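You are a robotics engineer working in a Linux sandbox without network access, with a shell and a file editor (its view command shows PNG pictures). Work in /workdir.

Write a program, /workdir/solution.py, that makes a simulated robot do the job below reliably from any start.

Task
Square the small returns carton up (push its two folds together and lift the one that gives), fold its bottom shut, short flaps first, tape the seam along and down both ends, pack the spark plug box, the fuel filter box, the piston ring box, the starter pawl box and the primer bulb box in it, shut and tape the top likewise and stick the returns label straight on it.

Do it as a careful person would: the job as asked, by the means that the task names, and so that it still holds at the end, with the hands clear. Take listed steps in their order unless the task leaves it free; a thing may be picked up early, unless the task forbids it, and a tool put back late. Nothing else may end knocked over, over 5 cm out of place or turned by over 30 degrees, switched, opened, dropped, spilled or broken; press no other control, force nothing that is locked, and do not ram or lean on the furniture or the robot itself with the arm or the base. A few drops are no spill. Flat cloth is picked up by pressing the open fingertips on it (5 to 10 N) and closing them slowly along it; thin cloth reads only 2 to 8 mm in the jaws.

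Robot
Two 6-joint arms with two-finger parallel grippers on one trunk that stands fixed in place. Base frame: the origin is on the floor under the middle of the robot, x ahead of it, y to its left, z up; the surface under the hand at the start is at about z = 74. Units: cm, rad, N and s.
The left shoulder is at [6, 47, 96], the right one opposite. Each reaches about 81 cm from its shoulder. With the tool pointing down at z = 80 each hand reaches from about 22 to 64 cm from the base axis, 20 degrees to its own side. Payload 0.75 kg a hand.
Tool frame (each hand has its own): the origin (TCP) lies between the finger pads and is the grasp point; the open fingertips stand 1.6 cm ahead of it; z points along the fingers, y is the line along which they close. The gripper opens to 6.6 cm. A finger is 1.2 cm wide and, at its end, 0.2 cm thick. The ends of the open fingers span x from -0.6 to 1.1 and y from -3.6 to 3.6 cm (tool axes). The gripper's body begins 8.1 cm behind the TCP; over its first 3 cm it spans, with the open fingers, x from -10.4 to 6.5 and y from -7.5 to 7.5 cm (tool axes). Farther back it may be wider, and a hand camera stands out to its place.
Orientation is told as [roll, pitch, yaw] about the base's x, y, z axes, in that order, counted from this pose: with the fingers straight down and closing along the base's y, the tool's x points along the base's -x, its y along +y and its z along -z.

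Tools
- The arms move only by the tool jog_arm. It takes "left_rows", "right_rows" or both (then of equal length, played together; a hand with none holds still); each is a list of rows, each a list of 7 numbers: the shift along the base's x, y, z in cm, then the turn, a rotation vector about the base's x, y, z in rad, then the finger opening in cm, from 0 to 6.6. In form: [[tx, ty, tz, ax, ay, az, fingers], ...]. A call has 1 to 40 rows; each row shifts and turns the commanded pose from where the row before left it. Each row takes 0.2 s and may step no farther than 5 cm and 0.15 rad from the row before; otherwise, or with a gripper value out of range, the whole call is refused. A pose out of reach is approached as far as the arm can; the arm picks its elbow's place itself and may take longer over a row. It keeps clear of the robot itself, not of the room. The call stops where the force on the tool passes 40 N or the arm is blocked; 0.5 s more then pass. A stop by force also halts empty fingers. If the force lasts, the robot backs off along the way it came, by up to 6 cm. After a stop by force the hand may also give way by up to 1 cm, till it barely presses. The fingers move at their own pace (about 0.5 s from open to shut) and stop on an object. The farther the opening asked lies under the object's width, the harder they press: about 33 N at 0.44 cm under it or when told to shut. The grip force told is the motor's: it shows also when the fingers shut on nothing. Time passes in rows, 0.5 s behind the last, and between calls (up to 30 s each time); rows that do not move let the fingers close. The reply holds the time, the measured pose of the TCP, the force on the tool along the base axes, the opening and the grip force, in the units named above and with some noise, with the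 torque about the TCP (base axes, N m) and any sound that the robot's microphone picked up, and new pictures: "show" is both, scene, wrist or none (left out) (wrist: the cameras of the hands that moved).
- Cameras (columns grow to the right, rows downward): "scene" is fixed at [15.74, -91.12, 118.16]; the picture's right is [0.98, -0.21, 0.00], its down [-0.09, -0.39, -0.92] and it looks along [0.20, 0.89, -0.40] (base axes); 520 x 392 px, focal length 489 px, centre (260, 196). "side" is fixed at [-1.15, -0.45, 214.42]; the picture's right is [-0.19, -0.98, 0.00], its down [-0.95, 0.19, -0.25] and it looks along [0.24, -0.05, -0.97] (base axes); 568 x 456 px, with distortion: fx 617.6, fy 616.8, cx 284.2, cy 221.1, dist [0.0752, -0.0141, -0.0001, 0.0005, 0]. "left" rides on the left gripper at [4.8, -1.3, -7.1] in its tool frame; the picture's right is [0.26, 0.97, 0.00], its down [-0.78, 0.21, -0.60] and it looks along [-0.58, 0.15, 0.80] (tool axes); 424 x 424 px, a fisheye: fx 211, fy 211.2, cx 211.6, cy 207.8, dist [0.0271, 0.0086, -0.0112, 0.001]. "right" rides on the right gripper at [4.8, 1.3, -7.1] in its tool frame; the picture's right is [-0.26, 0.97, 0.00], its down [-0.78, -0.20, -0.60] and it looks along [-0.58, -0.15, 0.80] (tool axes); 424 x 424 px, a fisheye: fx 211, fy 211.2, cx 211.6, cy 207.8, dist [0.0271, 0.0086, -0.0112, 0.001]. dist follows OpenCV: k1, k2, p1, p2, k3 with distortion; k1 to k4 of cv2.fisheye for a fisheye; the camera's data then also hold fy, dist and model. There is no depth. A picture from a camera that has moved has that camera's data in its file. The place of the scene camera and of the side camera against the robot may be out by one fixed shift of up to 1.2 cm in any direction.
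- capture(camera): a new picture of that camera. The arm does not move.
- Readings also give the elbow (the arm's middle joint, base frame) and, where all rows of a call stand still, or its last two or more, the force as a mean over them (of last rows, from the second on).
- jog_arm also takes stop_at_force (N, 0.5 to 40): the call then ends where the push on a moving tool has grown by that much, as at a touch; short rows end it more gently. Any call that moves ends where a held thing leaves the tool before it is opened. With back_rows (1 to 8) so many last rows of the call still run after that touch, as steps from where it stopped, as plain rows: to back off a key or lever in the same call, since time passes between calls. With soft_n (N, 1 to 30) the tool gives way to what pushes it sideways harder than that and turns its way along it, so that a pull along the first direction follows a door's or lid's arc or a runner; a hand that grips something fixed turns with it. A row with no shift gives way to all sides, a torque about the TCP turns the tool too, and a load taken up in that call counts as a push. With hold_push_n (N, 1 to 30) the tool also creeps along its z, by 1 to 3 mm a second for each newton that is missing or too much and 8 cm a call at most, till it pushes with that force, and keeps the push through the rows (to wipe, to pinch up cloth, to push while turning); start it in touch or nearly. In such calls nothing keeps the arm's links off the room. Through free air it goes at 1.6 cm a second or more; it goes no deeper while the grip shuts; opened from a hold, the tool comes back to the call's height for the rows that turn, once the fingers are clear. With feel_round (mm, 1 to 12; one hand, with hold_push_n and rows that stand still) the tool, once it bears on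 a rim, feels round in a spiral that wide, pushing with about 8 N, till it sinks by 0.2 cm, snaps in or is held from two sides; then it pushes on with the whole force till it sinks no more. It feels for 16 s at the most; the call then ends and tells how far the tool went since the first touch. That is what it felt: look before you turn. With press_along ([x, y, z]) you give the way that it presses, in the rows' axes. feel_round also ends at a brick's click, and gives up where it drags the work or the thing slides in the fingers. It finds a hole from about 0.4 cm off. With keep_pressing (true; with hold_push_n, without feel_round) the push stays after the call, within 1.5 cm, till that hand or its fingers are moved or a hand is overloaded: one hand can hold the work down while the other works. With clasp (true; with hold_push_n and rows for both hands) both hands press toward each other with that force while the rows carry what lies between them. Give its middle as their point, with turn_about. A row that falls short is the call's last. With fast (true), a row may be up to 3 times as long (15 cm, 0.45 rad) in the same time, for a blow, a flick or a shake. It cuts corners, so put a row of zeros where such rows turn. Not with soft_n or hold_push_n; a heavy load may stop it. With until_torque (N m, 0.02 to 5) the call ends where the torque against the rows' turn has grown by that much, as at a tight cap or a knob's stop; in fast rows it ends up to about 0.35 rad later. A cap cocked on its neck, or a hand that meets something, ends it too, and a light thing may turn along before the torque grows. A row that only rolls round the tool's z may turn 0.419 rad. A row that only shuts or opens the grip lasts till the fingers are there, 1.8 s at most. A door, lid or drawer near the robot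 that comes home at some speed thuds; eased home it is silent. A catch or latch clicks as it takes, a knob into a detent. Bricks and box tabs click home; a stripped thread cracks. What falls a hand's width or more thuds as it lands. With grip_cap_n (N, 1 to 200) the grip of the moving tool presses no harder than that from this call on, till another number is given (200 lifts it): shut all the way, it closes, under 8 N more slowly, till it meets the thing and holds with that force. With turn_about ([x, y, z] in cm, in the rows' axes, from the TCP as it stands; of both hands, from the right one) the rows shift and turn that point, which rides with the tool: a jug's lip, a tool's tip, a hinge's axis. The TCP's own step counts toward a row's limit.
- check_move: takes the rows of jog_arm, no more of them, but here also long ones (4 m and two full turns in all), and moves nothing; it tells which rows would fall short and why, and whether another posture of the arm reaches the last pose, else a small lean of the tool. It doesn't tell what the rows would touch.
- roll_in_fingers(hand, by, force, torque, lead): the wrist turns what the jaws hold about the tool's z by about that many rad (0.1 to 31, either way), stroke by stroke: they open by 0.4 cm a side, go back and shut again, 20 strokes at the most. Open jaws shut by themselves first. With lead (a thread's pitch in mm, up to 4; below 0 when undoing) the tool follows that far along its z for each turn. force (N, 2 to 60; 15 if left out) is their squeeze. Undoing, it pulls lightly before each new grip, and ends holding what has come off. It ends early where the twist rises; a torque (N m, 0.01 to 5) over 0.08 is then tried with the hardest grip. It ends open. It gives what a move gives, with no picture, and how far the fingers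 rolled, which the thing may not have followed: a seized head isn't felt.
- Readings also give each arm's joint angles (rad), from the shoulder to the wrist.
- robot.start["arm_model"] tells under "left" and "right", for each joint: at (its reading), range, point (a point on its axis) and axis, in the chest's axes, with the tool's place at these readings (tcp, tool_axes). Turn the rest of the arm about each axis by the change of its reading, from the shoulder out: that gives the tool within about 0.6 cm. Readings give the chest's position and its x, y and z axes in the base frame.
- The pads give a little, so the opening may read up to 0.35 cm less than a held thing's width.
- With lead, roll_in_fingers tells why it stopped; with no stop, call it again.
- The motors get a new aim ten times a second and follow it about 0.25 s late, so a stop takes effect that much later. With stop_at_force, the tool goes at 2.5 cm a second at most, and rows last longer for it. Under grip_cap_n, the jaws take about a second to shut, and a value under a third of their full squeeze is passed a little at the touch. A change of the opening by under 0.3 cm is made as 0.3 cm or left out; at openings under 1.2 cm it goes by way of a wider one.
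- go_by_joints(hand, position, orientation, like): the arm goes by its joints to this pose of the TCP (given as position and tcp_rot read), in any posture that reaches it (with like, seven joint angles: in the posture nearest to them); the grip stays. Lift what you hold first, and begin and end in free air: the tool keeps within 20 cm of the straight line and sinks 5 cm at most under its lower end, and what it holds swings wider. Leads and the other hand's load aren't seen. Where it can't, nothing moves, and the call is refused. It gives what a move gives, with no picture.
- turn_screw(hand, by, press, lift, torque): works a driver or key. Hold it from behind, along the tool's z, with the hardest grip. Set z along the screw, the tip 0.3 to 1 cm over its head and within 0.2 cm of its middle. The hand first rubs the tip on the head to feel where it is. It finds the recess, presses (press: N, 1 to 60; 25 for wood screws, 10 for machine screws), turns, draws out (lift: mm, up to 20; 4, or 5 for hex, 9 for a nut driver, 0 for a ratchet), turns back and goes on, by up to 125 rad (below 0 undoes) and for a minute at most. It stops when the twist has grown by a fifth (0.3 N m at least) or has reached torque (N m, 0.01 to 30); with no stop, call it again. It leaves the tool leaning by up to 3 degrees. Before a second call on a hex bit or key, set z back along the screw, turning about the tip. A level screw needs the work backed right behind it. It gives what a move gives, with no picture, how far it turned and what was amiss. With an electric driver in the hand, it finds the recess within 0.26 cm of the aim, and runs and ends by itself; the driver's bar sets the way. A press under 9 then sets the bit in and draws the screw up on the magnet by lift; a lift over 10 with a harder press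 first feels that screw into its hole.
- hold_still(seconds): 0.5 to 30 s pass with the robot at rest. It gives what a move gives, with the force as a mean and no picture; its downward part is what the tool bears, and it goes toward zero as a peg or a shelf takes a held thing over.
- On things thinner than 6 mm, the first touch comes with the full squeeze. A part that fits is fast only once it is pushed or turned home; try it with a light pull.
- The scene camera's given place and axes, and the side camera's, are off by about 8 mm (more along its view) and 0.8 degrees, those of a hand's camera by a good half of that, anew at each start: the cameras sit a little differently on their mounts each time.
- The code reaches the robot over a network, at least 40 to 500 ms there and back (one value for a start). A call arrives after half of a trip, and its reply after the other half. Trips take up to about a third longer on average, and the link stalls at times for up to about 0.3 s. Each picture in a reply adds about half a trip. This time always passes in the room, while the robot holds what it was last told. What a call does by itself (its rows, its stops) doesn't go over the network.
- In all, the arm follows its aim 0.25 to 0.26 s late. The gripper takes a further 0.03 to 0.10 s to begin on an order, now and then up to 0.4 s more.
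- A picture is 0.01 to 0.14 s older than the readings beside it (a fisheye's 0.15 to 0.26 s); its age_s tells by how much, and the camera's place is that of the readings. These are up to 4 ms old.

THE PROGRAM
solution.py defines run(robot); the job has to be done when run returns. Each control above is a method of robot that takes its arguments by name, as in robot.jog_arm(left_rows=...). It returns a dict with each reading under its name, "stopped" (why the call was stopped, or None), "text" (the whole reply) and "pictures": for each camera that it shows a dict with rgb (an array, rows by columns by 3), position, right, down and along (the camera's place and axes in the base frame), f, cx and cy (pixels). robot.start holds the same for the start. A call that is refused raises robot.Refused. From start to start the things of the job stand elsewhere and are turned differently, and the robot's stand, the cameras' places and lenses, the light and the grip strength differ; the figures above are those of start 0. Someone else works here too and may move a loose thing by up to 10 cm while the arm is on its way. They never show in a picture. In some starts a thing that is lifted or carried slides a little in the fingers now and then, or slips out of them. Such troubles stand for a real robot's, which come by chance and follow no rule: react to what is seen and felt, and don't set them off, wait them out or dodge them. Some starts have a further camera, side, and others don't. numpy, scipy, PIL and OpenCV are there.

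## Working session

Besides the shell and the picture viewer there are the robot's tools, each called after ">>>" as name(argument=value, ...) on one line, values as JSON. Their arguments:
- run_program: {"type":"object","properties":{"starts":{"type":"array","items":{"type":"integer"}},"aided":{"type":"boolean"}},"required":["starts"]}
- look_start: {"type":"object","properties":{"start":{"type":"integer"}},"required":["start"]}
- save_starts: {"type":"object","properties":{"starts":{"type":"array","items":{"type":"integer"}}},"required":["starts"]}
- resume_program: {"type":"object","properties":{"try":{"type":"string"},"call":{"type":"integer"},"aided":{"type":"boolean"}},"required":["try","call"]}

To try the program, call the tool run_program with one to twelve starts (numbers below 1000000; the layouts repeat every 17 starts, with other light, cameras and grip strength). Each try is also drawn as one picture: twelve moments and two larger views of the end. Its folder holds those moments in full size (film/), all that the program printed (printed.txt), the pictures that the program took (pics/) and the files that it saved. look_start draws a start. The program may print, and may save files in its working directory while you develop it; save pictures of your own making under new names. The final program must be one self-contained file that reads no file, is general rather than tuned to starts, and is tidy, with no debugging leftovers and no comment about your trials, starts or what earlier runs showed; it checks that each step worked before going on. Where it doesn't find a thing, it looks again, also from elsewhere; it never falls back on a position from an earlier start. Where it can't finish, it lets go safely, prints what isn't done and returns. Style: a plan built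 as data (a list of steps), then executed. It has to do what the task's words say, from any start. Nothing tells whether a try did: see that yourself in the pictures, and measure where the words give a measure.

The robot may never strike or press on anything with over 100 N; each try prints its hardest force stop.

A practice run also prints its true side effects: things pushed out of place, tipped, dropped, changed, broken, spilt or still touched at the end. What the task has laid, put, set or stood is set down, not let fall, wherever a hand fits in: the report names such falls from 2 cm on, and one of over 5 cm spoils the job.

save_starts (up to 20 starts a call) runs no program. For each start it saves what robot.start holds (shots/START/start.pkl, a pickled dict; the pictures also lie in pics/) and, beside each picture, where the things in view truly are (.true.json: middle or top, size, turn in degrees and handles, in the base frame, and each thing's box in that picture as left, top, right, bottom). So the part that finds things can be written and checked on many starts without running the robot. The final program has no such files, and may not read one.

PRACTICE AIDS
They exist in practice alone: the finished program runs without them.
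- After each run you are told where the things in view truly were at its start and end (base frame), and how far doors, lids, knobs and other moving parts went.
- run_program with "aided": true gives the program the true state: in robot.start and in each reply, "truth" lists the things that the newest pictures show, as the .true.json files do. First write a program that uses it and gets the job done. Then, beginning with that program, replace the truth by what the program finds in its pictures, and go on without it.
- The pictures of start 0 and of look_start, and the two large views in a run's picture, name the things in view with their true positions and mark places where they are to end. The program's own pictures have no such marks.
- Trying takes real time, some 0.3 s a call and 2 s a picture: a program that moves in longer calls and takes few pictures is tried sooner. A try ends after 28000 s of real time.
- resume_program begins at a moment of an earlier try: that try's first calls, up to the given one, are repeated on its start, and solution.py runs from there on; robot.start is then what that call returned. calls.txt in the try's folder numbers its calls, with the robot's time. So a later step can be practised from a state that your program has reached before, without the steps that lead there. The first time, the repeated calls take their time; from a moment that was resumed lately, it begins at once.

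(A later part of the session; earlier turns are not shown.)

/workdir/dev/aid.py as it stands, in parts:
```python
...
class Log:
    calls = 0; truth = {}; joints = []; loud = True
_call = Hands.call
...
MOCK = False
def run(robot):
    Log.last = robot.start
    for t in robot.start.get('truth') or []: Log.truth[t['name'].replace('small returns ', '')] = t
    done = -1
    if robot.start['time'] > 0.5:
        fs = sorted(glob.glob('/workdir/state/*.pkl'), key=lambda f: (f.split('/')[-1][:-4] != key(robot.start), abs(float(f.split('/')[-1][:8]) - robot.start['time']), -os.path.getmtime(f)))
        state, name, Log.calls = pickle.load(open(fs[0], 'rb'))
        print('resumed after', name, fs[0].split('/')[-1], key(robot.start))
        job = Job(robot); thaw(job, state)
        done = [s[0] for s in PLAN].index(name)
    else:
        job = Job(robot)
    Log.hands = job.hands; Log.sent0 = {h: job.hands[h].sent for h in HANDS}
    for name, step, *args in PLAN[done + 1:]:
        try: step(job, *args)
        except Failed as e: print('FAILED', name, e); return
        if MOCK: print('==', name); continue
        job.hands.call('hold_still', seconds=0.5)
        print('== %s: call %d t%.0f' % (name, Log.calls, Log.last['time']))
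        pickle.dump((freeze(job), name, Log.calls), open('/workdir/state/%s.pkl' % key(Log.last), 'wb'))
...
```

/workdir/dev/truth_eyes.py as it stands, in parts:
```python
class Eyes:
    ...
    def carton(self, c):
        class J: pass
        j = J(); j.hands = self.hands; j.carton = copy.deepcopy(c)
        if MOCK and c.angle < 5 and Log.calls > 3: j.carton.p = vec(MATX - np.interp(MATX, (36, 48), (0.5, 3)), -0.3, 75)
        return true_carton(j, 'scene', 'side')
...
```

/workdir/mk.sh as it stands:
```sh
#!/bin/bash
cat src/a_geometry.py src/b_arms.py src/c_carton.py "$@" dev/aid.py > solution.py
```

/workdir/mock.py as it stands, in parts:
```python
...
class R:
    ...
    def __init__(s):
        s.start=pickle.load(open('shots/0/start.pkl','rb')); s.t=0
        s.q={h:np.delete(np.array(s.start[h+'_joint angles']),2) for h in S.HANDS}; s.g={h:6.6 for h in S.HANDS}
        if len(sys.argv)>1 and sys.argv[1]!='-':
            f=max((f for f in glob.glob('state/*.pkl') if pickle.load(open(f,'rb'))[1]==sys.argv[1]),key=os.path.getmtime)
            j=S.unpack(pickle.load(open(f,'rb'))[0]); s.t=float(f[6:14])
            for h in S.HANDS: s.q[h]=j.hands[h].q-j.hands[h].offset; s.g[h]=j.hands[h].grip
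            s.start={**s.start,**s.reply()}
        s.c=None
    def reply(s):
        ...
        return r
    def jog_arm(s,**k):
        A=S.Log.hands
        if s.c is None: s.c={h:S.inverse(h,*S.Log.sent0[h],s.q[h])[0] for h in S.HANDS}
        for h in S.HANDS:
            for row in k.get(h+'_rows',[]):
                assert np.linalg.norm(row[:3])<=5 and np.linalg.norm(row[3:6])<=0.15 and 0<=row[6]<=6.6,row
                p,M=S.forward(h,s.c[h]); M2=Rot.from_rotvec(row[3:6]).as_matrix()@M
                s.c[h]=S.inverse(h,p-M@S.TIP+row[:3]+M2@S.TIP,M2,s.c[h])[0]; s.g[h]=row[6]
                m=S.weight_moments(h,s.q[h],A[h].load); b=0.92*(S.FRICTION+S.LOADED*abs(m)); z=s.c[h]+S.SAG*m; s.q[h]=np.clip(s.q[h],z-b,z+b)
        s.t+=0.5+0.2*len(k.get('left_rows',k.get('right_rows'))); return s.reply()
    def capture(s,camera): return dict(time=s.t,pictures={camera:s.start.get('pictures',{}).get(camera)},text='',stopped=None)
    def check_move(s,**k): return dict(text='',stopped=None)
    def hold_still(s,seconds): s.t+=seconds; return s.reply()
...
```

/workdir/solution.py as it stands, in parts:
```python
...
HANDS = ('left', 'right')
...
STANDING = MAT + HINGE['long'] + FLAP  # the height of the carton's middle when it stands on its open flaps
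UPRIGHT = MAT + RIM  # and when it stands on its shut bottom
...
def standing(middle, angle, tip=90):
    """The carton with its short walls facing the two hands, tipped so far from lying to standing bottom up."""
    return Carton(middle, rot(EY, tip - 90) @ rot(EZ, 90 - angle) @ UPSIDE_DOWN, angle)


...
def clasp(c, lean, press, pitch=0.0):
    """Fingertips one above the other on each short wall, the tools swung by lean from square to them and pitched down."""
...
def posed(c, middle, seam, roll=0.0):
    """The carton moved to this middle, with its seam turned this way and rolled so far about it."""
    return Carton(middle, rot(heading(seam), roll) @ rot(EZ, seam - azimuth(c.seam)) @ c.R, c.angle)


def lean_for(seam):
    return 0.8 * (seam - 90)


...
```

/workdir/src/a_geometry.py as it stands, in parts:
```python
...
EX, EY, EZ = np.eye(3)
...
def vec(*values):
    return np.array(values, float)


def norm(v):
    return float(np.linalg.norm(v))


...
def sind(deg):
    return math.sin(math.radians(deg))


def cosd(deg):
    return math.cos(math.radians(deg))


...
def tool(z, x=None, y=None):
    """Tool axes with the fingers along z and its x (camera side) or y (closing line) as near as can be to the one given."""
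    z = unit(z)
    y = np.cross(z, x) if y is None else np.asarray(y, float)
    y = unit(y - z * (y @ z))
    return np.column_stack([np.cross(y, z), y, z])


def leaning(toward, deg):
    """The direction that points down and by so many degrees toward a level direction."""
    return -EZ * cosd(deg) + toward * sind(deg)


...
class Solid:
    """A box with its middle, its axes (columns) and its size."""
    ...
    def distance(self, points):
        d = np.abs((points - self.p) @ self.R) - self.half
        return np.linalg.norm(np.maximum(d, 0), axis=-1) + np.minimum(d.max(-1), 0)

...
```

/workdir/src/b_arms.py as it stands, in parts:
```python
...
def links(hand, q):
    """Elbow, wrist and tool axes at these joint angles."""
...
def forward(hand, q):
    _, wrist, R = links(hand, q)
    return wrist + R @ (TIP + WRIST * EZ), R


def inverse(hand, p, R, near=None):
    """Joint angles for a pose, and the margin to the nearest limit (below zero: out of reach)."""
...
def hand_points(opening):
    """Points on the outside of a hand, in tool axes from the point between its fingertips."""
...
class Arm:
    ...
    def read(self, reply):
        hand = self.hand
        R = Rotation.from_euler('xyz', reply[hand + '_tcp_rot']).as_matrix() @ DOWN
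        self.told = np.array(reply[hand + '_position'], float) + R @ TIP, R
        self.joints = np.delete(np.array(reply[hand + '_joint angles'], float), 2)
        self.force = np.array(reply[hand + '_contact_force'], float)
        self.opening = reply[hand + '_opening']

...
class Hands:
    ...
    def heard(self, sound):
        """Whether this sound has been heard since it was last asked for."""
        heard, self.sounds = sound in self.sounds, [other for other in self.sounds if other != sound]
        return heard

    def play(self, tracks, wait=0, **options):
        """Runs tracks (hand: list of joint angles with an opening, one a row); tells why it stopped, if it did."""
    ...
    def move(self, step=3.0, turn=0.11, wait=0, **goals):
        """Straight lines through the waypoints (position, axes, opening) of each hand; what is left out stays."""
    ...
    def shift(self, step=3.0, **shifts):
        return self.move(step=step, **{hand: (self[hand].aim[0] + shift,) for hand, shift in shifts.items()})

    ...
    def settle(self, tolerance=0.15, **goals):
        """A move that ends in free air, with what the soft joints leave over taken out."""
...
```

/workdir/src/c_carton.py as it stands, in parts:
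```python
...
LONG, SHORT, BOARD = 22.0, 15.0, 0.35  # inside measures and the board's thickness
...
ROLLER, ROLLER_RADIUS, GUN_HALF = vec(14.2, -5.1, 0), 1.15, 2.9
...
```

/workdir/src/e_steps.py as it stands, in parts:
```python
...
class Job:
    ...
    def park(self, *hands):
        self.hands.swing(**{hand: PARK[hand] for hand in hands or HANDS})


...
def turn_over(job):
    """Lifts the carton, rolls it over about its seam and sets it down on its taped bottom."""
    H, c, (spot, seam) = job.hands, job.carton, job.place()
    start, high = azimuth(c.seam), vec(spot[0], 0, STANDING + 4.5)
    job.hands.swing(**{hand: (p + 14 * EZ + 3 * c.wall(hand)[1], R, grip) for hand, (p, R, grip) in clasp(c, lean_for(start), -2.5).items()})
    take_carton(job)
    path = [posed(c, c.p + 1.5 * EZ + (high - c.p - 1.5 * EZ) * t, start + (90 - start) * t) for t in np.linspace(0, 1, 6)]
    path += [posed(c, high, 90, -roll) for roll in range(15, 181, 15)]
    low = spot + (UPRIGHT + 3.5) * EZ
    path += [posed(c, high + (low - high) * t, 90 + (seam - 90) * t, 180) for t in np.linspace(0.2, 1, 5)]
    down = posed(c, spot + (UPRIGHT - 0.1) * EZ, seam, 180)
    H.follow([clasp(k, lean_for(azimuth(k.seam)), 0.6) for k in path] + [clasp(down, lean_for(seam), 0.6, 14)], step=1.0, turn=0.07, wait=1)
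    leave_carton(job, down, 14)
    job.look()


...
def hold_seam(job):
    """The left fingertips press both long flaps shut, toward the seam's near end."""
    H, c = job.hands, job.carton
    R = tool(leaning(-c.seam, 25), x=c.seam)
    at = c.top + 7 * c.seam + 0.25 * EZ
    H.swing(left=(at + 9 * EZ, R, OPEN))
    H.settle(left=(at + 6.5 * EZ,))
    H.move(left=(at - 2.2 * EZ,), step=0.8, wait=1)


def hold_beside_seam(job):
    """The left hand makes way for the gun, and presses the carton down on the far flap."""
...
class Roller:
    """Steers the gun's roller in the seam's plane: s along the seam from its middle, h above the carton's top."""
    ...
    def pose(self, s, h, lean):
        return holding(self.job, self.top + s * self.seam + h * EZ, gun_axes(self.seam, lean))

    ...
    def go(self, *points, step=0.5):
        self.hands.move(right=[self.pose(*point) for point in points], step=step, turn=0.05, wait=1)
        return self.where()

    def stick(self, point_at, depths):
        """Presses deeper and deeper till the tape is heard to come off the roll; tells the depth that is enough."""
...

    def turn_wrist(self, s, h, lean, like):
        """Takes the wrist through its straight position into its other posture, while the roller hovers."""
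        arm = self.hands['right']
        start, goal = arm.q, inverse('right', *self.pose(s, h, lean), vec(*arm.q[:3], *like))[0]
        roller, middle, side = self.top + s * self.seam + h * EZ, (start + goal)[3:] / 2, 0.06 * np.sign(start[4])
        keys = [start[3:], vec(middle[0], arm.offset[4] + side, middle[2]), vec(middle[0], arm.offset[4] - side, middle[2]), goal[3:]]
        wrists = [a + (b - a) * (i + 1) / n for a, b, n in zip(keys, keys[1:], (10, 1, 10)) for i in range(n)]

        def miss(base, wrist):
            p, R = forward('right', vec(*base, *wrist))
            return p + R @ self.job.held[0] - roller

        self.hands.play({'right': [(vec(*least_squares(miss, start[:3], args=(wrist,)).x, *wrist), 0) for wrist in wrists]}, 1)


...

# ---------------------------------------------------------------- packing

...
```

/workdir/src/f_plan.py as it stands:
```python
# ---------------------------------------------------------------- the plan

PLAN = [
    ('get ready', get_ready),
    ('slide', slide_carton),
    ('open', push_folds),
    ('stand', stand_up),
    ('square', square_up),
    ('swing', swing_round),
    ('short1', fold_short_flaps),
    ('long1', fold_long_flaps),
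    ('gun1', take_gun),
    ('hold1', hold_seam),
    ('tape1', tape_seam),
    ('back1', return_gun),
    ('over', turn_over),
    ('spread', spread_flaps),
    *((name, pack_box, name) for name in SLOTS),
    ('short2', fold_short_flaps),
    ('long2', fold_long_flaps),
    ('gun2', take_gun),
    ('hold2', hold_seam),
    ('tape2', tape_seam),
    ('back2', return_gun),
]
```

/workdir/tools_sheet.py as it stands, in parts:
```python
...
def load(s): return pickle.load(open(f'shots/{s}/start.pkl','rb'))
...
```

```bash
cd /workdir && python - <<'EOF'
import re
s=open('src/e_steps.py').read()
a=s.index("    def turn_wrist(self")
b=s.index("# ---------------------------------------------------------------- packing")
new='''    def joints(self, s, h, lean, bent_back):
        """The arm's joint angles in one or the other of the wrist's two postures."""
        q = inverse('right', *self.pose(s, h, lean))[0]
        return vec(*q[:3], q[3] % math.tau - math.pi, -q[4], q[5] + math.pi) if bent_back else vec(*q[:3], q[3] % math.tau, *q[4:])

    def steepest(self, s, h):
        """The least lean that the wrist allows here when it is bent back."""
        return next(lean for lean in range(0, 60) if self.joints(s, h, lean, True)[5] - self.hands['right'].offset[5] < 2.9)

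    def turn_wrist(self, s, h, lean, bent_back):
        """Takes the wrist through its straight position into its other posture, while the roller hovers."""
        arm = self.hands['right']
        start, goal = arm.q, self.joints(s, h, lean, bent_back)
        roller, middle, side = self.top + s * self.seam + h * EZ, (start + goal)[3:] / 2, 0.06 * np.sign(start[4])
        keys = [start[3:], vec(middle[0], arm.offset[4] + side, middle[2]), vec(middle[0], arm.offset[4] - side, middle[2]), goal[3:]]
        wrists = [a + (b - a) * (i + 1) / n for a, b, n in zip(keys, keys[1:], (12, 1, 12)) for i in range(n)]

        def miss(base, wrist):
            p, R = forward('right', vec(*base, *wrist))
            return p + R @ self.job.held[0] - roller

        self.hands.play({'right': [(vec(*least_squares(miss, start[:3], args=(wrist,)).x, *wrist), 0) for wrist in wrists]}, 1)


def tape_seam(job):
    """Rolls the tape up the far end, along the seam and down the near end, and cuts it off."""
    H, roller = job.hands, Roller(job)
    end, r = LONG / 2 + BOARD, ROLLER_RADIUS
    H.move(right=roller.pose(-end - 6, 0, -35), step=2, turn=0.06)
    H.settle(right=roller.pose(-end - 3, -4.6, -56), step=1.5, turn=0.06, tolerance=0.3)
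    s = -end - r + 0.2 + roller.stick(lambda depth: (-end - r + depth, -4.6, -56), np.arange(0.6, 3.1, 0.4))
    h, at = -2.2, roller.go((s, -2.2, -60))
    while at[1] < -0.7 and h < 2.5:
        h += min(1.5, -0.3 - at[1])
        at = roller.go((s, h, -60))
    roller.go((-end - r - 0.8, 0.5, -56), (-end - r - 0.3, 3, -45))
    roller.turn_wrist(-end - r, 3, roller.steepest(-end - r, 3), True)
    s = -end + 0.9 + np.clip(15 * (H['right'].opening - roller.snug), 0, 1.5)
    lean = roller.steepest(s, 0)
    roller.go((s, 2.4, lean))
    h = r - 0.5 - roller.stick(lambda depth: (s, r - depth, lean), np.arange(1.2, 3.3, 0.5))
    roller.go(*((s, h, roller.steepest(s, h)) for s in (-8, -6, -4, -2)))
    hold_beside_seam(job)
    roller.go((4, h, 20))
    roller.go((9.5, h, 30))
    roller.go((10.5, h, 35), (end + r, -0.6, 48))
    roller.go((end + r + 0.5, -0.6, 76))
    s = end + r - 0.3 - roller.stick(lambda depth: (end + r - depth, -0.6, 76), np.arange(1.0, 4.6, 0.5))
    roller.go((s, -2.7, 73))
    roller.go((s - 0.3, -4.6, 69))
    H.heard('snap')
    roller.go((end + r, -4.6, 50), (end + r + 2, -3, 40), (end + r + 4, 4, 35), (4, 9, 28), step=1.5)
    H.shift(left=5 * EZ, step=1.0)
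    H.shift(left=10 * job.carton.across + 5 * EZ + vec(-8, 6, 0))
    job.park('left')
    roller.go((-6, 7, roller.steepest(-6, 7)), step=1.5)
    roller.turn_wrist(-9, 7, -35, False)
    roller.go((-14, 8, -25), step=2.5)


'''
s=s[:a]+new+s[b:]
s=s.replace("R = tool(leaning(-c.seam, 25), x=c.seam)","R = tool(leaning(-c.seam, 35), x=c.seam)")
open('src/e_steps.py','w').write(s)
m=open('mock.py').read()
if 'def check' not in m:
    m=m.replace("        s.t+=0.5+0.2*len","        s.t+=0.5+0.2*len",1)
    m=m.replace("    def jog_arm(s,**k):","""    def check(s):
        A=S.Log.hands; P={}
        for h in S.HANDS:
            q=s.q[h]+A[h].offset; p,M=S.forward(h,q); e,w,_=S.links(h,q)
            P[h]=p+S.hand_points(s.g[h])@M.T
        d=np.linalg.norm(P['left'][:,None]-P['right'][None],axis=-1).min(); out={'hands':d}
        job=S.Log.job
        if A['right'].load[0]>0.3:
            p,M=S.forward('right',s.q['right']+A['right'].offset); G=M@job.held[1]; c=p+M@job.held[0]-G@S.ROLLER
            out['gun-left']=S.Solid(c,G,(30.7,12.5,5.8)).distance(P['left']).min()
        allp=np.vstack(list(P.values()))
        out['table']=allp[:,2].min()-74
        out['platform']=S.Solid((0,0,60),np.eye(3),(34,110,46.6)).distance(allp).min()
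        foot=job.eyes.mat[0]+18 if hasattr(job.eyes,'mat') else 99
        out['board']=(-(allp[:,0]-foot)*S.cosd(30)+(allp[:,2]-74)*S.sind(30))[np.abs(allp[:,1])<25].min() if (np.abs(allp[:,1])<25).any() else 99
        for k,v in out.items(): S.Log.near[k]=min(S.Log.near.get(k,99),v)
    def jog_arm(s,**k):""")
    m=m.replace("""        for h in S.HANDS:
            for row in k.get(h+'_rows',[]):
""","""        for i in range(len(k.get('left_rows',k.get('right_rows')))):
            for h in S.HANDS:
              if h+'_rows' in k:
                row=k[h+'_rows'][i]
""")
    m=m.replace("s.q[h]=np.clip(s.q[h],z-b,z+b)\n","s.q[h]=np.clip(s.q[h],z-b,z+b)\n            s.check()\n")
    open('mock.py','w').write(m)
a=open('dev/aid.py').read()
a=a.replace("calls = 0; truth = {};","calls = 0; near = {}; truth = {};").replace("Log.hands = job.hands;","Log.hands = job.hands; Log.job = job;")
a=a.replace("if MOCK: print('==', name); continue","if MOCK: print('==', name, {k: round(float(v), 1) for k, v in Log.near.items() if v < 4}); Log.near = {}; continue")
open('dev/aid.py','w').write(a)
EOF
./mk.sh dev/truth_eyes.py src/e_steps.py src/f_plan.py; for m in 42.1 36.5 48.5; do echo MATX $m; MATX=$m python mock.py - 2>&1| grep -vE '^#' | cut -c1-200; done
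```

```text
MATX 42.1
== get ready {}
== slide {}
== open {}
== stand {}
== square {}
== swing {}
== short1 {}
== long1 {}
== gun1 {}
== hold1 {}
== tape1 {}
== back1 {}
WARN left [39.8 10.8 92.2] margin -0.04 [ 0.4  0.6  2.   1.9  1.4 -3. ] [ 0.4  0.6  2.   1.9  1.4 -3.1]
WARN left [39.8 10.8 92.3] margin -0.08 [ 0.4  0.6  2.   1.9  1.4 -3.1] [0.4 0.6 2.  1.9 1.4 3.1]
FAILED over the left hand cannot get there
MATX 36.5
== get ready {}
== slide {}
== open {}
== stand {}
== square {}
== swing {}
== short1 {}
== long1 {}
== gun1 {}
== hold1 {}
== tape1 {}
== back1 {}
WARN left [37.3 10.8 92. ] margin -0.04 [ 0.4  0.5  2.1  2.   1.4 -3. ] [ 0.4  0.5  2.1  2.   1.4 -3.1]
WARN left [37.3 10.8 92.2] margin -0.08 [ 0.4  0.5  2.1  2.   1.4 -3.1] [0.4 0.5 2.1 2.  1.4 3.1]
FAILED over the left hand cannot get there
MATX 48.5
== get ready {}
== slide {}
== open {}
== stand {}
== square {}
== swing {}
== short1 {}
== long1 {}
== gun1 {}
== hold1 {}
== tape1 {}
== back1 {}
WARN left [42.7 10.7 92.3] margin -0.04 [ 0.4  0.6  1.9  1.9  1.4 -3. ] [ 0.4  0.6  1.9  1.9  1.4 -3.1]
WARN right [ 42.7 -10.7  92.3] margin -0.04 [ 0.4  0.6  1.9  1.9  1.4 -3. ] [ 0.4  0.6  1.9  1.9  1.4 -3.1]
WARN left [42.7 10.7 92.4] margin -0.08 [ 0.4  0.6  1.9  1.9  1.4 -3.1] [0.4 0.6 1.9 1.9 1.4 3.1]
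FAILED over the left hand cannot get there
```

```bash
cd /workdir && cat > t21.py <<'EOF'
import numpy as np, solution as S
from solution import *
np.set_printoptions(precision=2, suppress=True, linewidth=200)
c=standing(vec(38,0,STANDING),90)
for seam,z in ((134,STANDING),(90,STANDING+4.5)):
  for roll in ((0,180) if seam!=90 else range(-180,181,45)):
    k=posed(c,vec(38,0 if seam==90 else -3,z if roll==0 or seam==90 else UPRIGHT),seam,roll)
    P=clasp(k,lean_for(seam),0.6)
    print(seam,roll,*[(h,P[h][1][:,0],*inverse(h,*P[h][:2])) for h in HANDS])
EOF
python t21.py
```

```text
134 0 ('left', array([-0.99, -0.15,  0.  ]), array([ 0.77,  0.73,  2.24,  2.49,  1.43, -1.47]), np.float64(0.47922540137166625)) ('right', array([-0.99, -0.15,  0.  ]), array([ 0.33,  0.94,  1.56,  1.71,  1.47, -0.94]), np.float64(0.26865306172405246))
134 180 ('left', array([0.99, 0.15, 0.  ]), array([0.79, 0.85, 2.2 , 2.51, 1.5 , 1.63]), np.float64(0.3594215407004334)) ('right', array([0.99, 0.15, 0.  ]), array([0.33, 1.02, 1.54, 1.72, 1.47, 2.14]), np.float64(0.18736902523797627))
90 -180 ('left', array([ 1., -0., -0.]), array([0.43, 0.51, 2.11, 1.95, 1.36, 2.05]), np.float64(0.6995355128653413)) ('right', array([ 1., -0., -0.]), array([0.43, 0.51, 2.11, 1.95, 1.36, 2.05]), np.float64(0.6995355128653415))
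90 -135 ('left', array([ 0.71, -0.  , -0.71]), array([0.42, 0.55, 2.05, 1.93, 1.36, 2.86]), np.float64(0.18575676123683005)) ('right', array([ 0.71, -0.  , -0.71]), array([0.42, 0.55, 2.05, 1.93, 1.36, 2.86]), np.float64(0.18575676123683005))
90 -90 ('left', array([-0.,  0., -1.]), array([ 0.41,  0.6 ,  2.01,  1.93,  1.37, -2.65]), np.float64(0.40334718167254335)) ('right', array([-0.,  0., -1.]), array([ 0.41,  0.6 ,  2.01,  1.93,  1.37, -2.65]), np.float64(0.40334718167254335))
90 -45 ('left', array([-0.71,  0.  , -0.71]), array([ 0.41,  0.64,  2.02,  1.94,  1.38, -1.9 ]), np.float64(0.5746910032574272)) ('right', array([-0.71,  0.  , -0.71]), array([ 0.41,  0.64,  2.02,  1.94,  1.38, -1.9 ]), np.float64(0.5746910032574274))
90 0 ('left', array([-1.,  0.,  0.]), array([ 0.43,  0.64,  2.06,  1.96,  1.39, -1.17]), np.float64(0.5688071822680837)) ('right', array([-1.,  0.,  0.]), array([ 0.43,  0.64,  2.06,  1.96,  1.39, -1.17]), np.float64(0.5688071822680837))
90 45 ('left', array([-0.71,  0.  ,  0.71]), array([ 0.44,  0.61,  2.12,  1.98,  1.4 , -0.41]), np.float64(0.5998884672924065)) ('right', array([-0.71,  0.  ,  0.71]), array([ 0.44,  0.61,  2.12,  1.98,  1.4 , -0.41]), np.float64(0.5998884672924065))
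90 90 ('left', array([-0.,  0.,  1.]), array([0.45, 0.56, 2.16, 1.99, 1.39, 0.39]), np.float64(0.6526337683998242)) ('right', array([-0.,  0.,  1.]), array([0.45, 0.56, 2.16, 1.99, 1.39, 0.39]), np.float64(0.6526337683998242))
90 135 ('left', array([ 0.71, -0.  ,  0.71]), array([0.45, 0.51, 2.15, 1.98, 1.37, 1.22]), np.float64(0.695161335819357)) ('right', array([ 0.71, -0.  ,  0.71]), array([0.45, 0.51, 2.15, 1.98, 1.37, 1.22]), np.float64(0.6951613358193572))
90 180 ('left', array([ 1., -0.,  0.]), array([0.43, 0.51, 2.11, 1.95, 1.36, 2.05]), np.float64(0.6995355128653413)) ('right', array([ 1., -0.,  0.]), array([0.43, 0.51, 2.11, 1.95, 1.36, 2.05]), np.float64(0.6995355128653415))
```

```bash
cd /workdir && sed -i 's/posed(c, high, 90, -roll)/posed(c, high, 90, roll)/' src/e_steps.py && ./mk.sh dev/truth_eyes.py src/e_steps.py src/f_plan.py; ls shots/0; for m in 42.1 36.5 48.5; do echo MATX $m; MATX=$m python mock.py - 2>&1| grep -vE '^#' | cut -c1-200 | tail -n +13; done
```

```text
boxes.pkl
pics
start.pkl
MATX 42.1
== over {}
== spread {}
WARN right [ 31.1 -32.   77.4] margin 0.45 [ 0.6  0.3  2.6 -2.4  0.2  2.7] [ 0.6  0.1  2.6 -1.7  0.1  2. ]
WARN right [ 31.1 -32.   80.3] margin 0.46 [ 0.6  0.1  2.6 -1.7  0.1  2. ] [ 0.6 -0.   2.6 -0.8  0.2  1.1]
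== piston ring box {}
WARN right [ 33.  -45.3  78. ] margin 0.37 [ 0.1 -0.1  2.7 -0.6  0.1  0.8] [ 0.1  0.   2.7 -2.   0.1  2.1]
WARN right [ 33.  -45.3  80.3] margin 0.38 [ 0.1  0.1  2.7 -2.3  0.1  2.5] [ 0.1 -0.1  2.7 -0.6  0.1  0.8]
== starter pawl box {}
== primer bulb box {}
== fuel filter box {}
WARN left [32.6 32.8 77.6] margin 0.48 [ 0.6  0.3  2.6 -2.4  0.2  2.6] [ 0.6  0.1  2.6 -1.5  0.1  1.8]
WARN left [32.6 32.8 80.4] margin 0.50 [ 0.6  0.1  2.6 -1.5  0.1  1.8] [ 0.6  0.   2.6 -0.7  0.2  1. ]
== spark plug box {}
== short2 {}
== long2 {}
== gun2 {}
== hold2 {}
== tape2 {}
== back2 {}
MATX 36.5
== over {}
== spread {}
WARN right [ 31.1 -32.   77.4] margin 0.45 [ 0.6  0.3  2.6 -2.4  0.2  2.7] [ 0.6  0.1  2.6 -1.7  0.1  2. ]
WARN right [ 31.1 -32.   80.3] margin 0.46 [ 0.6  0.1  2.6 -1.7  0.1  2. ] [ 0.6 -0.   2.6 -0.8  0.2  1.1]
== piston ring box {}
WARN right [ 33.  -45.3  78. ] margin 0.37 [ 0.1 -0.1  2.7 -0.6  0.1  0.8] [ 0.1  0.   2.7 -2.   0.1  2.1]
WARN right [ 33.  -45.3  80.3] margin 0.38 [ 0.1  0.1  2.7 -2.3  0.1  2.5] [ 0.1 -0.1  2.7 -0.6  0.1  0.8]
== starter pawl box {}
== primer bulb box {}
== fuel filter box {}
WARN left [32.6 32.8 77.6] margin 0.48 [ 0.6  0.3  2.6 -2.4  0.2  2.6] [ 0.6  0.1  2.6 -1.5  0.1  1.8]
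WARN left [32.6 32.8 80.4] margin 0.50 [ 0.6  0.1  2.6 -1.5  0.1  1.8] [ 0.6  0.   2.6 -0.7  0.2  1. ]
== spark plug box {}
== short2 {}
== long2 {}
== gun2 {}
== hold2 {}
== tape2 {}
== back2 {}
MATX 48.5
== over {}
== spread {}
WARN right [ 31.1 -32.   77.4] margin 0.45 [ 0.6  0.3  2.6 -2.4  0.2  2.7] [ 0.6  0.1  2.6 -1.7  0.1  2. ]
WARN right [ 31.1 -32.   80.3] margin 0.46 [ 0.6  0.1  2.6 -1.7  0.1  2. ] [ 0.6 -0.   2.6 -0.8  0.2  1.1]
== piston ring box {}
WARN right [ 33.  -45.3  78. ] margin 0.37 [ 0.1 -0.1  2.7 -0.6  0.1  0.8] [ 0.1  0.   2.7 -2.   0.1  2.1]
WARN right [ 33.  -45.3  80.3] margin 0.38 [ 0.1  0.1  2.7 -2.3  0.1  2.5] [ 0.1 -0.1  2.7 -0.6  0.1  0.8]
== starter pawl box {}
== primer bulb box {}
== fuel filter box {}
WARN left [32.6 32.8 77.6] margin 0.48 [ 0.6  0.3  2.6 -2.4  0.2  2.6] [ 0.6  0.1  2.6 -1.5  0.1  1.8]
WARN left [32.6 32.8 80.4] margin 0.50 [ 0.6  0.1  2.6 -1.5  0.1  1.8] [ 0.6  0.   2.6 -0.7  0.2  1. ]
== spark plug box {}
== short2 {}
== long2 {}
== gun2 {}
== hold2 {}
== tape2 {}
== back2 {}
```

>>> run_program(starts=[0], aided=true)

```text
start 0: the program ran to its end; ended at 166 s after 64 calls; force stops 0; side effects: none; picture: runs/030_start0/film.png
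truly, at the start (base frame, cm): spark plug box middle [31.5, 33.1, 75.3], turned 164.0 degrees; small returns carton inside top [40.7, 3.6, 82.0], turned -96.0 degrees; fuel filter box middle [41.8, 29.2, 75.7], turned -172.0 degrees; piston ring box middle [31.1, -32.0, 75.0], turned -162.0 degrees; starter pawl box middle [32.7, -45.3, 75.2], turned -3.0 degrees; primer bulb box middle [44.4, -26.8, 75.6], turned -94.0 degrees; returns label middle [57.4, 33.2, 81.5], turned -53.0 degrees; small returns carton left bottom flap middle [37.0, 7.5, 75.0], turned to 0.0 degrees (shut 90.0, open 0.0); small returns carton back bottom flap middle [34.8, -10.9, 75.3], turned to 0.0 degrees (shut 90.0, open 0.0); small returns carton left wall middle [45.4, 6.7, 75.0], turned to 2.0 degrees (shut 90.0, open 0.0); small returns carton right bottom flap middle [34.8, -14.4, 74.6], turned to -0.0 degrees (shut 90.0, open 0.0); small returns carton front bottom flap middle [36.2, 4.0, 74.4], turned to 0.0 degrees (shut 90.0, open 0.0); small returns carton back wall middle [43.6, -11.8, 75.3], turned to 178.0 degrees (shut 90.0, open 0.0); small returns carton right wall middle [43.3, -15.3, 74.6], turned to 2.0 degrees (shut 90.0, open 0.0); small returns carton left top flap middle [53.9, 5.8, 75.0], turned to 0.0 degrees (shut 90.0, open 0.0); label feeder middle [59.5, 34.8, 77.7], turned -53.0 degrees
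truly, at the end (base frame, cm): small returns carton middle [36.2, -11.1, 86.8], turned 45.0 degrees; spark plug box middle [31.5, 33.1, 75.3], turned 164.0 degrees; small returns carton inside top [30.7, -5.6, 91.3], turned 45.0 degrees; fuel filter box middle [41.8, 29.2, 75.7], turned -172.0 degrees; piston ring box middle [31.1, -32.0, 75.0], turned -162.0 degrees; starter pawl box middle [32.7, -45.3, 75.2], turned -3.0 degrees; primer bulb box middle [44.4, -26.8, 75.6], turned -94.0 degrees; returns label middle [57.4, 33.2, 81.5], turned -53.0 degrees; small returns carton right bottom flap middle [43.1, 4.3, 95.3], turned to 1.4 degrees (shut 90.0, open 0.0); small returns carton left bottom flap middle [27.3, -11.3, 95.3], turned to 0.7 degrees (shut 90.0, open 0.0); small returns carton back bottom flap middle [34.3, 4.1, 95.7], turned to 0.7 degrees (shut 90.0, open 0.0); small returns carton front bottom flap middle [36.2, -11.1, 95.7], turned to -1.1 degrees (shut 90.0, open 0.0); small returns carton right wall middle [43.1, 4.4, 86.8], turned to 51.2 degrees (shut 90.0, open 0.0); small returns carton left wall middle [27.3, -11.3, 86.8], turned to 51.2 degrees (shut 90.0, open 0.0); small returns carton back wall middle [34.2, 4.1, 86.8], turned to 128.8 degrees (shut 90.0, open 0.0); small returns carton right top flap middle [43.2, 4.3, 78.4], turned to -1.4 degrees (shut 90.0, open 0.0)
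truly, parts that move: small returns carton left bottom flap turns from 90 (shut) to 0 (open) degrees: 0 at the start, -1.5 to 2.4 on the way, 0.7 at the end; small returns carton back bottom flap turns from 90 (shut) to 0 (open) degrees: 0 at the start, -1 to 0.7 on the way, 0.7 at the end; small returns carton left wall turns from 90 (shut) to 0 (open) degrees: 2 at the start, 2 to 103.7 on the way, 51.2 at the end; small returns carton right bottom flap turns from 90 (shut) to 0 (open) degrees: -0 at the start, -1.1 to 2.7 on the way, 1.4 at the end; small returns carton front bottom flap turns from 90 (shut) to 0 (open) degrees: 0 at the start, -1.2 to 0.2 on the way, -1.1 at the end; small returns carton back wall turns from 90 (shut) to 0 (open) degrees: 178 at the start, 76.3 to 178 on the way, 128.8 at the end; small returns carton right wall turns from 90 (shut) to 0 (open) degrees: 2 at the start, 2 to 103.7 on the way, 51.2 at the end; small returns carton left top flap turns from 90 (shut) to 0 (open) degrees: 0 at the start, 0 to 0 on the way, 0 at the end
r[ 26.8 -30.1 102.6] e[-0.2 -0.1 -0.4] r0 F[3 2 2] o3.50  
   CARTON#41 [38.1 -2.5 86.8] x az 136.0 el 0.0 z [   0    0 -100] angle 58.4  fit 0.07 
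== swing: call 42 t68
#43 l[ 31.2   8.5 102.3] e[0.3 0.1 0.1] r0 F[-2  3  0] o0.00 r[ 47.8 -12.6 102.3] e[-0.4  0.2  0.1] r1 F[-6 -2 -2] o0.00  
#44 l[30.9  8.5 95.2] e[ 0.1  0.1 -0. ] r0 F[1 0 2] o0.00 r[ 48.3 -12.7  95.4] e[0.1 0.  0.2] r1 F[1 2 3] o0.00  
#45 r[ 48.2 -12.9  95.2] e[ 0.1 -0.1 -0. ] r0 F[3 1 0] o0.00  
#46 l[32.4  3.3 90. ] e[ 0.3 -0.6  1.7] r3 F[-2  2 12] o0.00 r[47.5 -8.  90.4] e[0.5 0.2 2.1] r3 F[ 3  1 19] o0.00  
#48 l[32.3  2.8 93.4] e[-0.1  0.1 -0.3] r0 F[ 2 -4 -1] o0.00 r[46.9 -7.2 93.9] e[ 0.2 -0.1  0.2] r0 F[ 0  0 -2] o0.00  
#49 l[ 32.4   2.8 101.5] e[ 0.   0.1 -0.1] r0 F[ 0  0 -2] o0.00 r[ 46.8  -7.2 101.3] e[ 0.1 -0.2 -0.3] r0 F[-6 -4 -3] o0.00  
#50 l[ 27.2  30.1 102.8] e[ 0.2  0.1 -0.2] r1 F[ 2 -3  2] o0.00 r[ 27.2 -29.7 102.9] e[ 0.2  0.3 -0.1] r0 F[2 2 2] o0.00  
   CARTON#52 [38.6 -2.3 86.8] x az 172.0 el -0.0 z [   0    0 -100] angle 50.8 fb-1 rb1 lb1 fit 0.06 
#53 l[ 26.6   2.6 102.6] e[-0.3  0.2  0.3] r1 F[-1  5 -1] o0.00 r[ 52.5  -5.4 103. ] e[-0.1 -0.4  0.7] r1 F[-8 -4 -3] o0.00  
#54 l[26.9  2.3 95.4] e[ 0.1 -0.1  0.1] r0 F[0 0 2] o0.00 r[52.7 -4.9 95.4] e[0.1 0.  0.1] r0 F[-8 -5 -2] o0.00  
#55 l[26.6  2.4 95.1] e[-0.2 -0.  -0.1] r0 F[ 2 -6 -1] o0.00  
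#56 l[26.8  2.5 95.2] e[ 0.   0.1 -0.1] r0 F[ 1 -6  0] o0.00  
#57 l[29.9 -1.1 89.9] e[ 0.1 -0.3  1.7] r2 F[ 2 -8  7] o0.00 r[50.1 -1.2 91. ] e[0.5 0.6 2.8] r4 F[ 2  1 19] o0.00  
#59 l[30.6 -1.8 93.6] e[-0.1  0.  -0.1] r0 F[ 2 -6  0] o0.00 r[48.6 -0.6 93.7] e[0.  0.1 0.1] r0 F[4 3 0] o0.00  
#60 l[ 30.5  -1.6 101.9] e[-0.3  0.2  0.2] r0 F[ 0 -1 -3] o0.00 r[ 48.6  -0.8 101.7] e[-0.  -0.1  0. ] r0 F[-1  0 -3] o0.00  
#61 l[ 27.   30.2 102.9] e[ 0.   0.2 -0.1] r1 F[ 2 -3  2] o0.00 r[ 27.3 -29.7 102.8] e[ 0.3  0.3 -0.2] r1 F[4 2 2] o0.00  
   CARTON#63 [35.2 -3.5 86.8] x az -134.9 el -0.0 z [   0    0 -100] angle 51.2 fb-1 rb1 bb0 lb0 fit 0.07 
#64 l[ 24.4  -9.9 102.7] e[0.1 0.2 0.4] r1 F[ 0  9 -3] o0.00 r[ 45.3   6.  102.8] e[-0.4 -0.1  0.5] r0 F[-7 -6 -2] o0.00  
WARN left [ 24.3 -10.1  99.9] margin -0.06 [ 1.5  0.7  0.7 -0.7  1.5  3.1] [ 1.5  0.7  0.7 -0.7  1.5  3.1]
WARN left [ 24.3 -10.1  97.6] margin -0.08 [ 1.5  0.7  0.7 -0.7  1.5  3.1] [ 1.5  0.8  0.7 -0.7  1.5  3.1]
WARN left [ 24.3 -10.1  95.3] margin -0.09 [ 1.5  0.8  0.7 -0.7  1.5  3.1] [ 1.5  0.8  0.7 -0.7  1.5 -3.1]
FAILED short1 the left hand cannot get there
```

```bash
cd /workdir && head -60 runs/030_start0/printed.txt | cut -c1-220
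```

```text
   CARTON#2 [44.3 -4.3 74.8] x az 84.4 el 0.1 z [100 -10   0] angle 2.0  fit 0.10 
== get ready: call 3 t1
#4 l[45.5  6.7 83.2] e[ 0.1  0.  -0. ] r1 F[-4  3  1] o6.60 r[ 43.4 -15.3  83.1] e[ 0.1 -0.  -0.1] r1 F[1 0 2] o6.60  
#5 l[45.4  6.8 76.2] e[-0.   0.1  0. ] r0 F[ 1 -1  2] o6.60 r[ 43.2 -15.2  76.4] e[-0.   0.   0.2] r0 F[1 1 1] o6.60  
#6 l[45.7  6.7 75.5] e[0.3 0.1 0.8] r1 F[-6  7 11] o6.60 r[ 43.4 -15.1  75.7] e[0.1 0.1 1. ] r1 F[-10 -10  19] o6.60  
#7 l[40.9 10.5 75.5] e[ 0.5 -0.2  0.8] r1 F[ 5 -1  4] o6.57 r[ 41.5 -11.6  75.8] e[ 1.2 -0.3  1.1] r2 F[ 0 -9 12] o6.54  
#8 l[40.  10.8 82.8] e[-0.4  0.1 -0.4] r1 F[ 1  0 -2] o6.60 r[ 40.1 -11.4  83. ] e[-0.2 -0.1 -0.2] r0 F[-1 -1 -2] o6.60  
   CARTON#10 [40.7 -0.3 74.8] x az 89.8 el 0.1 z [100   0   0] angle 2.0  fit 0.10 
== slide: call 11 t13
#12 l[40.7 19.7 79.1] e[-0.1 -0.  -0.1] r0 F[ 4 -1 -1] o6.60 r[ 40.7 -20.   80.1] e[0.  0.2 0.4] r0 F[0 1 1] o6.60  
#13 l[40.9 19.9 75.3] e[ 0.1  0.2 -0.2] r1 F[0 0 1] o6.60 r[ 40.7 -20.2  75.9] e[ 0.  0. -0.] r0 F[-2 -2  2] o6.60  
#14 l[40.6 19.7 75.4] e[-0.2 -0.1 -0. ] r1 F[ 0  1 -2] o6.60  
#15 l[40.8 19.6 75.4] e[-0.  -0.1  0. ] r0 F[ 4 -3 -2] o6.60  
#16 l[40.8 19.7 74.6] e[-0.  -0.   0.3] r0 F[-4  2  4] o6.59 r[ 40.5 -20.3  74.8] e[-0.2  0.  -0. ] r0 F[-3 -2  2] o6.60  
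#17 l[41.  18.7 74.5] e[0.2 0.4 0.3] r0 F[-3  8  8] o6.60 r[ 40.6 -18.7  74.7] e[-0.1 -0.  -0.1] r0 F[-4 -5  3] o6.60  
#18 l[41.1 14.8 74.6] e[0.3 0.3 0.3] r0 F[-3  7  6] o6.60 r[ 40.9 -18.   85.2] e[ 0.2 -0.1  0.1] r1 F[ 1 -3  3] o6.60  
   CARTON#20 [40.8 -1.4 80.2] x az 89.8 el 0.6 z [100   0   0] angle 46.7  fit 0.10 
#21 l[41.  11.2 77.7] e[0.2 0.1 0.3] r1 F[1 0 1] o6.60 r[40.7 -9.9 86.5] e[ 0.  -0.1  0.2] r1 F[-1 -3 -3] o6.60  
   CARTON#23 [40.8  1.1 83.9] x az 90.3 el 9.8 z [100   0   1] angle 103.7  fit 0.11 
== open: call 24 t30
#25 l[39.2 11.  89.4] e[0.1 0.1 0.2] r1 F[ 4  0 -5] o6.60 r[ 39.2 -11.   94.5] e[ 0.1 -0.1  0.1] r1 F[ 4  1 -2] o6.60  
#26 l[36.5 11.  87.4] e[0.1 0.1 0.5] r1 F[-2  4  3] o6.59 r[ 41.9 -11.2  87.2] e[ 0.3 -0.3  0.3] r1 F[-3 -3  3] o6.58  
== stand: call 27 t41
#28 l[34.6 13.9 87.2] e[0.2 0.  0.3] r1 F[ 3 -2 -4] o6.60 r[ 43.5 -14.2  87.1] e[ 0.  -0.3  0.2] r1 F[ 4  2 -3] o6.60  
   CARTON#30 [40.6  0.1 86.8] x az 82.4 el -0.0 z [   0    0 -100] angle 85.9  fit 0.08 
== square: call 31 t50
#32 l[42.6 14.  85.4] e[-0.1  0.1  0.6] r1 F[-4  0  2] o3.50 r[ 38.8 -13.9  85.1] e[ 0.2 -0.2  0.2] r1 F[ 4  0 -4] o3.50  
#33 l[42.7 13.9 84.7] e[ 0.  -0.  -0.2] r0 F[-2  1  3] o3.50 r[ 38.5 -13.6  84.9] e[-0.  0.  0.] r0 F[ 2  0 -4] o3.50  
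#34 l[42.7 13.8 84.8] e[ 0.  -0.  -0.1] r0 F[ 2  0 -3] o3.50  
#35 l[42.4 11.2 84.9] e[0.3 0.3 0. ] r0 F[-4  9  3] o3.48 r[ 39.3 -10.9  84.8] e[ 0.1 -0.3 -0.1] r1 F[-4 -8  4] o3.51  
#36 l[30.4  5.1 84.8] e[-0.  -0.1  0.1] r1 F[-2  4  4] o3.48 r[ 45.8 -10.9  85. ] e[ 0.1 -0.1  0.2] r0 F[-3 -4  3] o3.50  
#37 l[29.2  6.8 84.7] e[ 0.2 -0.1 -0.1] r0 F[ 2 -2 -5] o3.50 r[ 46.9 -12.3  84.9] e[-0.2  0.1  0.1] r0 F[-3 -1  2] o3.50  
#38 l[25.1 15.4 98.4] e[ 0.2 -0.  -0.4] r1 F[ 2 -2 -3] o3.50 r[ 50.9 -20.7  98.8] e[-0.3  0.4  0. ] r0 F[ 0  0 -3] o3.50  
#39 l[ 26.9  29.9 102.9] e[-0.1 -0.1 -0.1] r1 F[ 2 -1 -1] o3.50 r[ 26.8 -30.1 102.6] e[-0.2 -0.1 -0.4] r0 F[3 2 2] o3.50  
   CARTON#41 [38.1 -2.5 86.8] x az 136.0 el 0.0 z [   0    0 -100] angle 58.4  fit 0.07 
== swing: call 42 t68
#43 l[ 31.2   8.5 102.3] e[0.3 0.1 0.1] r0 F[-2  3  0] o0.00 r[ 47.8 -12.6 102.3] e[-0.4  0.2  0.1] r1 F[-6 -2 -2] o0.00  
#44 l[30.9  8.5 95.2] e[ 0.1  0.1 -0. ] r0 F[1 0 2] o0.00 r[ 48.3 -12.7  95.4] e[0.1 0.  0.2] r1 F[1 2 3] o0.00  
#45 r[ 48.2 -12.9  95.2] e[ 0.1 -0.1 -0. ] r0 F[3 1 0] o0.00  
#46 l[32.4  3.3 90. ] e[ 0.3 -0.6  1.7] r3 F[-2  2 12] o0.00 r[47.5 -8.  90.4] e[0.5 0.2 2.1] r3 F[ 3  1 19] o0.00  
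#48 l[32.3  2.8 93.4] e[-0.1  0.1 -0.3] r0 F[ 2 -4 -1] o0.00 r[46.9 -7.2 93.9] e[ 0.2 -0.1  0.2] r0 F[ 0  0 -2] o0.00  
#49 l[ 32.4   2.8 101.5] e[ 0.   0.1 -0.1] r0 F[ 0  0 -2] o0.00 r[ 46.8  -7.2 101.3] e[ 0.1 -0.2 -0.3] r0 F[-6 -4 -3] o0.00  
#50 l[ 27.2  30.1 102.8] e[ 0.2  0.1 -0.2] r1 F[ 2 -3  2] o0.00 r[ 27.2 -29.7 102.9] e[ 0.2  0.3 -0.1] r0 F[2 2 2] o0.00  
   CARTON#52 [38.6 -2.3 86.8] x az 172.0 el -0.0 z [   0    0 -100] angle 50.8 fb-1 rb1 lb1 fit 0.06 
#53 l[ 26.6   2.6 102.6] e[-0.3  0.2  0.3] r1 F[-1  5 -1] o0.00 r[ 52.5  -5.4 103. ] e[-0.1 -0.4  0.7] r1 F[-8 -4 -3] o0.00  
#54 l[26.9  2.3 95.4] e[ 0.1 -0.1  0.1] r0 F[0 0 2] o0.00 r[52.7 -4.9 95.4] e[0.1 0.  0.1] r0 F[-8 -5 -2] o0.00  
#55 l[26.6  2.4 95.1] e[-0.2 -0.  -0.1] r0 F[ 2 -6 -1] o0.00  
#56 l[26.8  2.5 95.2] e[ 0.   0.1 -0.1] r0 F[ 1 -6  0] o0.00  
#57 l[29.9 -1.1 89.9] e[ 0.1 -0.3  1.7] r2 F[ 2 -8  7] o0.00 r[50.1 -1.2 91. ] e[0.5 0.6 2.8] r4 F[ 2  1 19] o0.00  
#59 l[30.6 -1.8 93.6] e[-0.1  0.  -0.1] r0 F[ 2 -6  0] o0.00 r[48.6 -0.6 93.7] e[0.  0.1 0.1] r0 F[4 3 0] o0.00  
#60 l[ 30.5  -1.6 101.9] e[-0.3  0.2  0.2] r0 F[ 0 -1 -3] o0.00 r[ 48.6  -0.8 101.7] e[-0.  -0.1  0. ] r0 F[-1  0 -3] o0.00  
#61 l[ 27.   30.2 102.9] e[ 0.   0.2 -0.1] r1 F[ 2 -3  2] o0.00 r[ 27.3 -29.7 102.8] e[ 0.3  0.3 -0.2] r1 F[4 2 2] o0.00  
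   CARTON#63 [35.2 -3.5 86.8] x az -134.9 el -0.0 z [   0    0 -100] angle 51.2 fb-1 rb1 bb0 lb0 fit 0.07 
#64 l[ 24.4  -9.9 102.7] e[0.1 0.2 0.4] r1 F[ 0  9 -3] o0.00 r[ 45.3   6.  102.8] e[-0.4 -0.1  0.5] r0 F[-7 -6 -2] o0.00  
WARN left [ 24.3 -10.1  99.9] margin -0.06 [ 1.5  0.7  0.7 -0.7  1.5  3.1] [ 1.5  0.7  0.7 -0.7  1.5  3.1]
WARN left [ 24.3 -10.1  97.6] margin -0.08 [ 1.5  0.7  0.7 -0.7  1.5  3.1] [ 1.5  0.8  0.7 -0.7  1.5  3.1]
WARN left [ 24.3 -10.1  95.3] margin -0.09 [ 1.5  0.8  0.7 -0.7  1.5  3.1] [ 1.5  0.8  0.7 -0.7  1.5 -3.1]
FAILED short1 the left hand cannot get there
```

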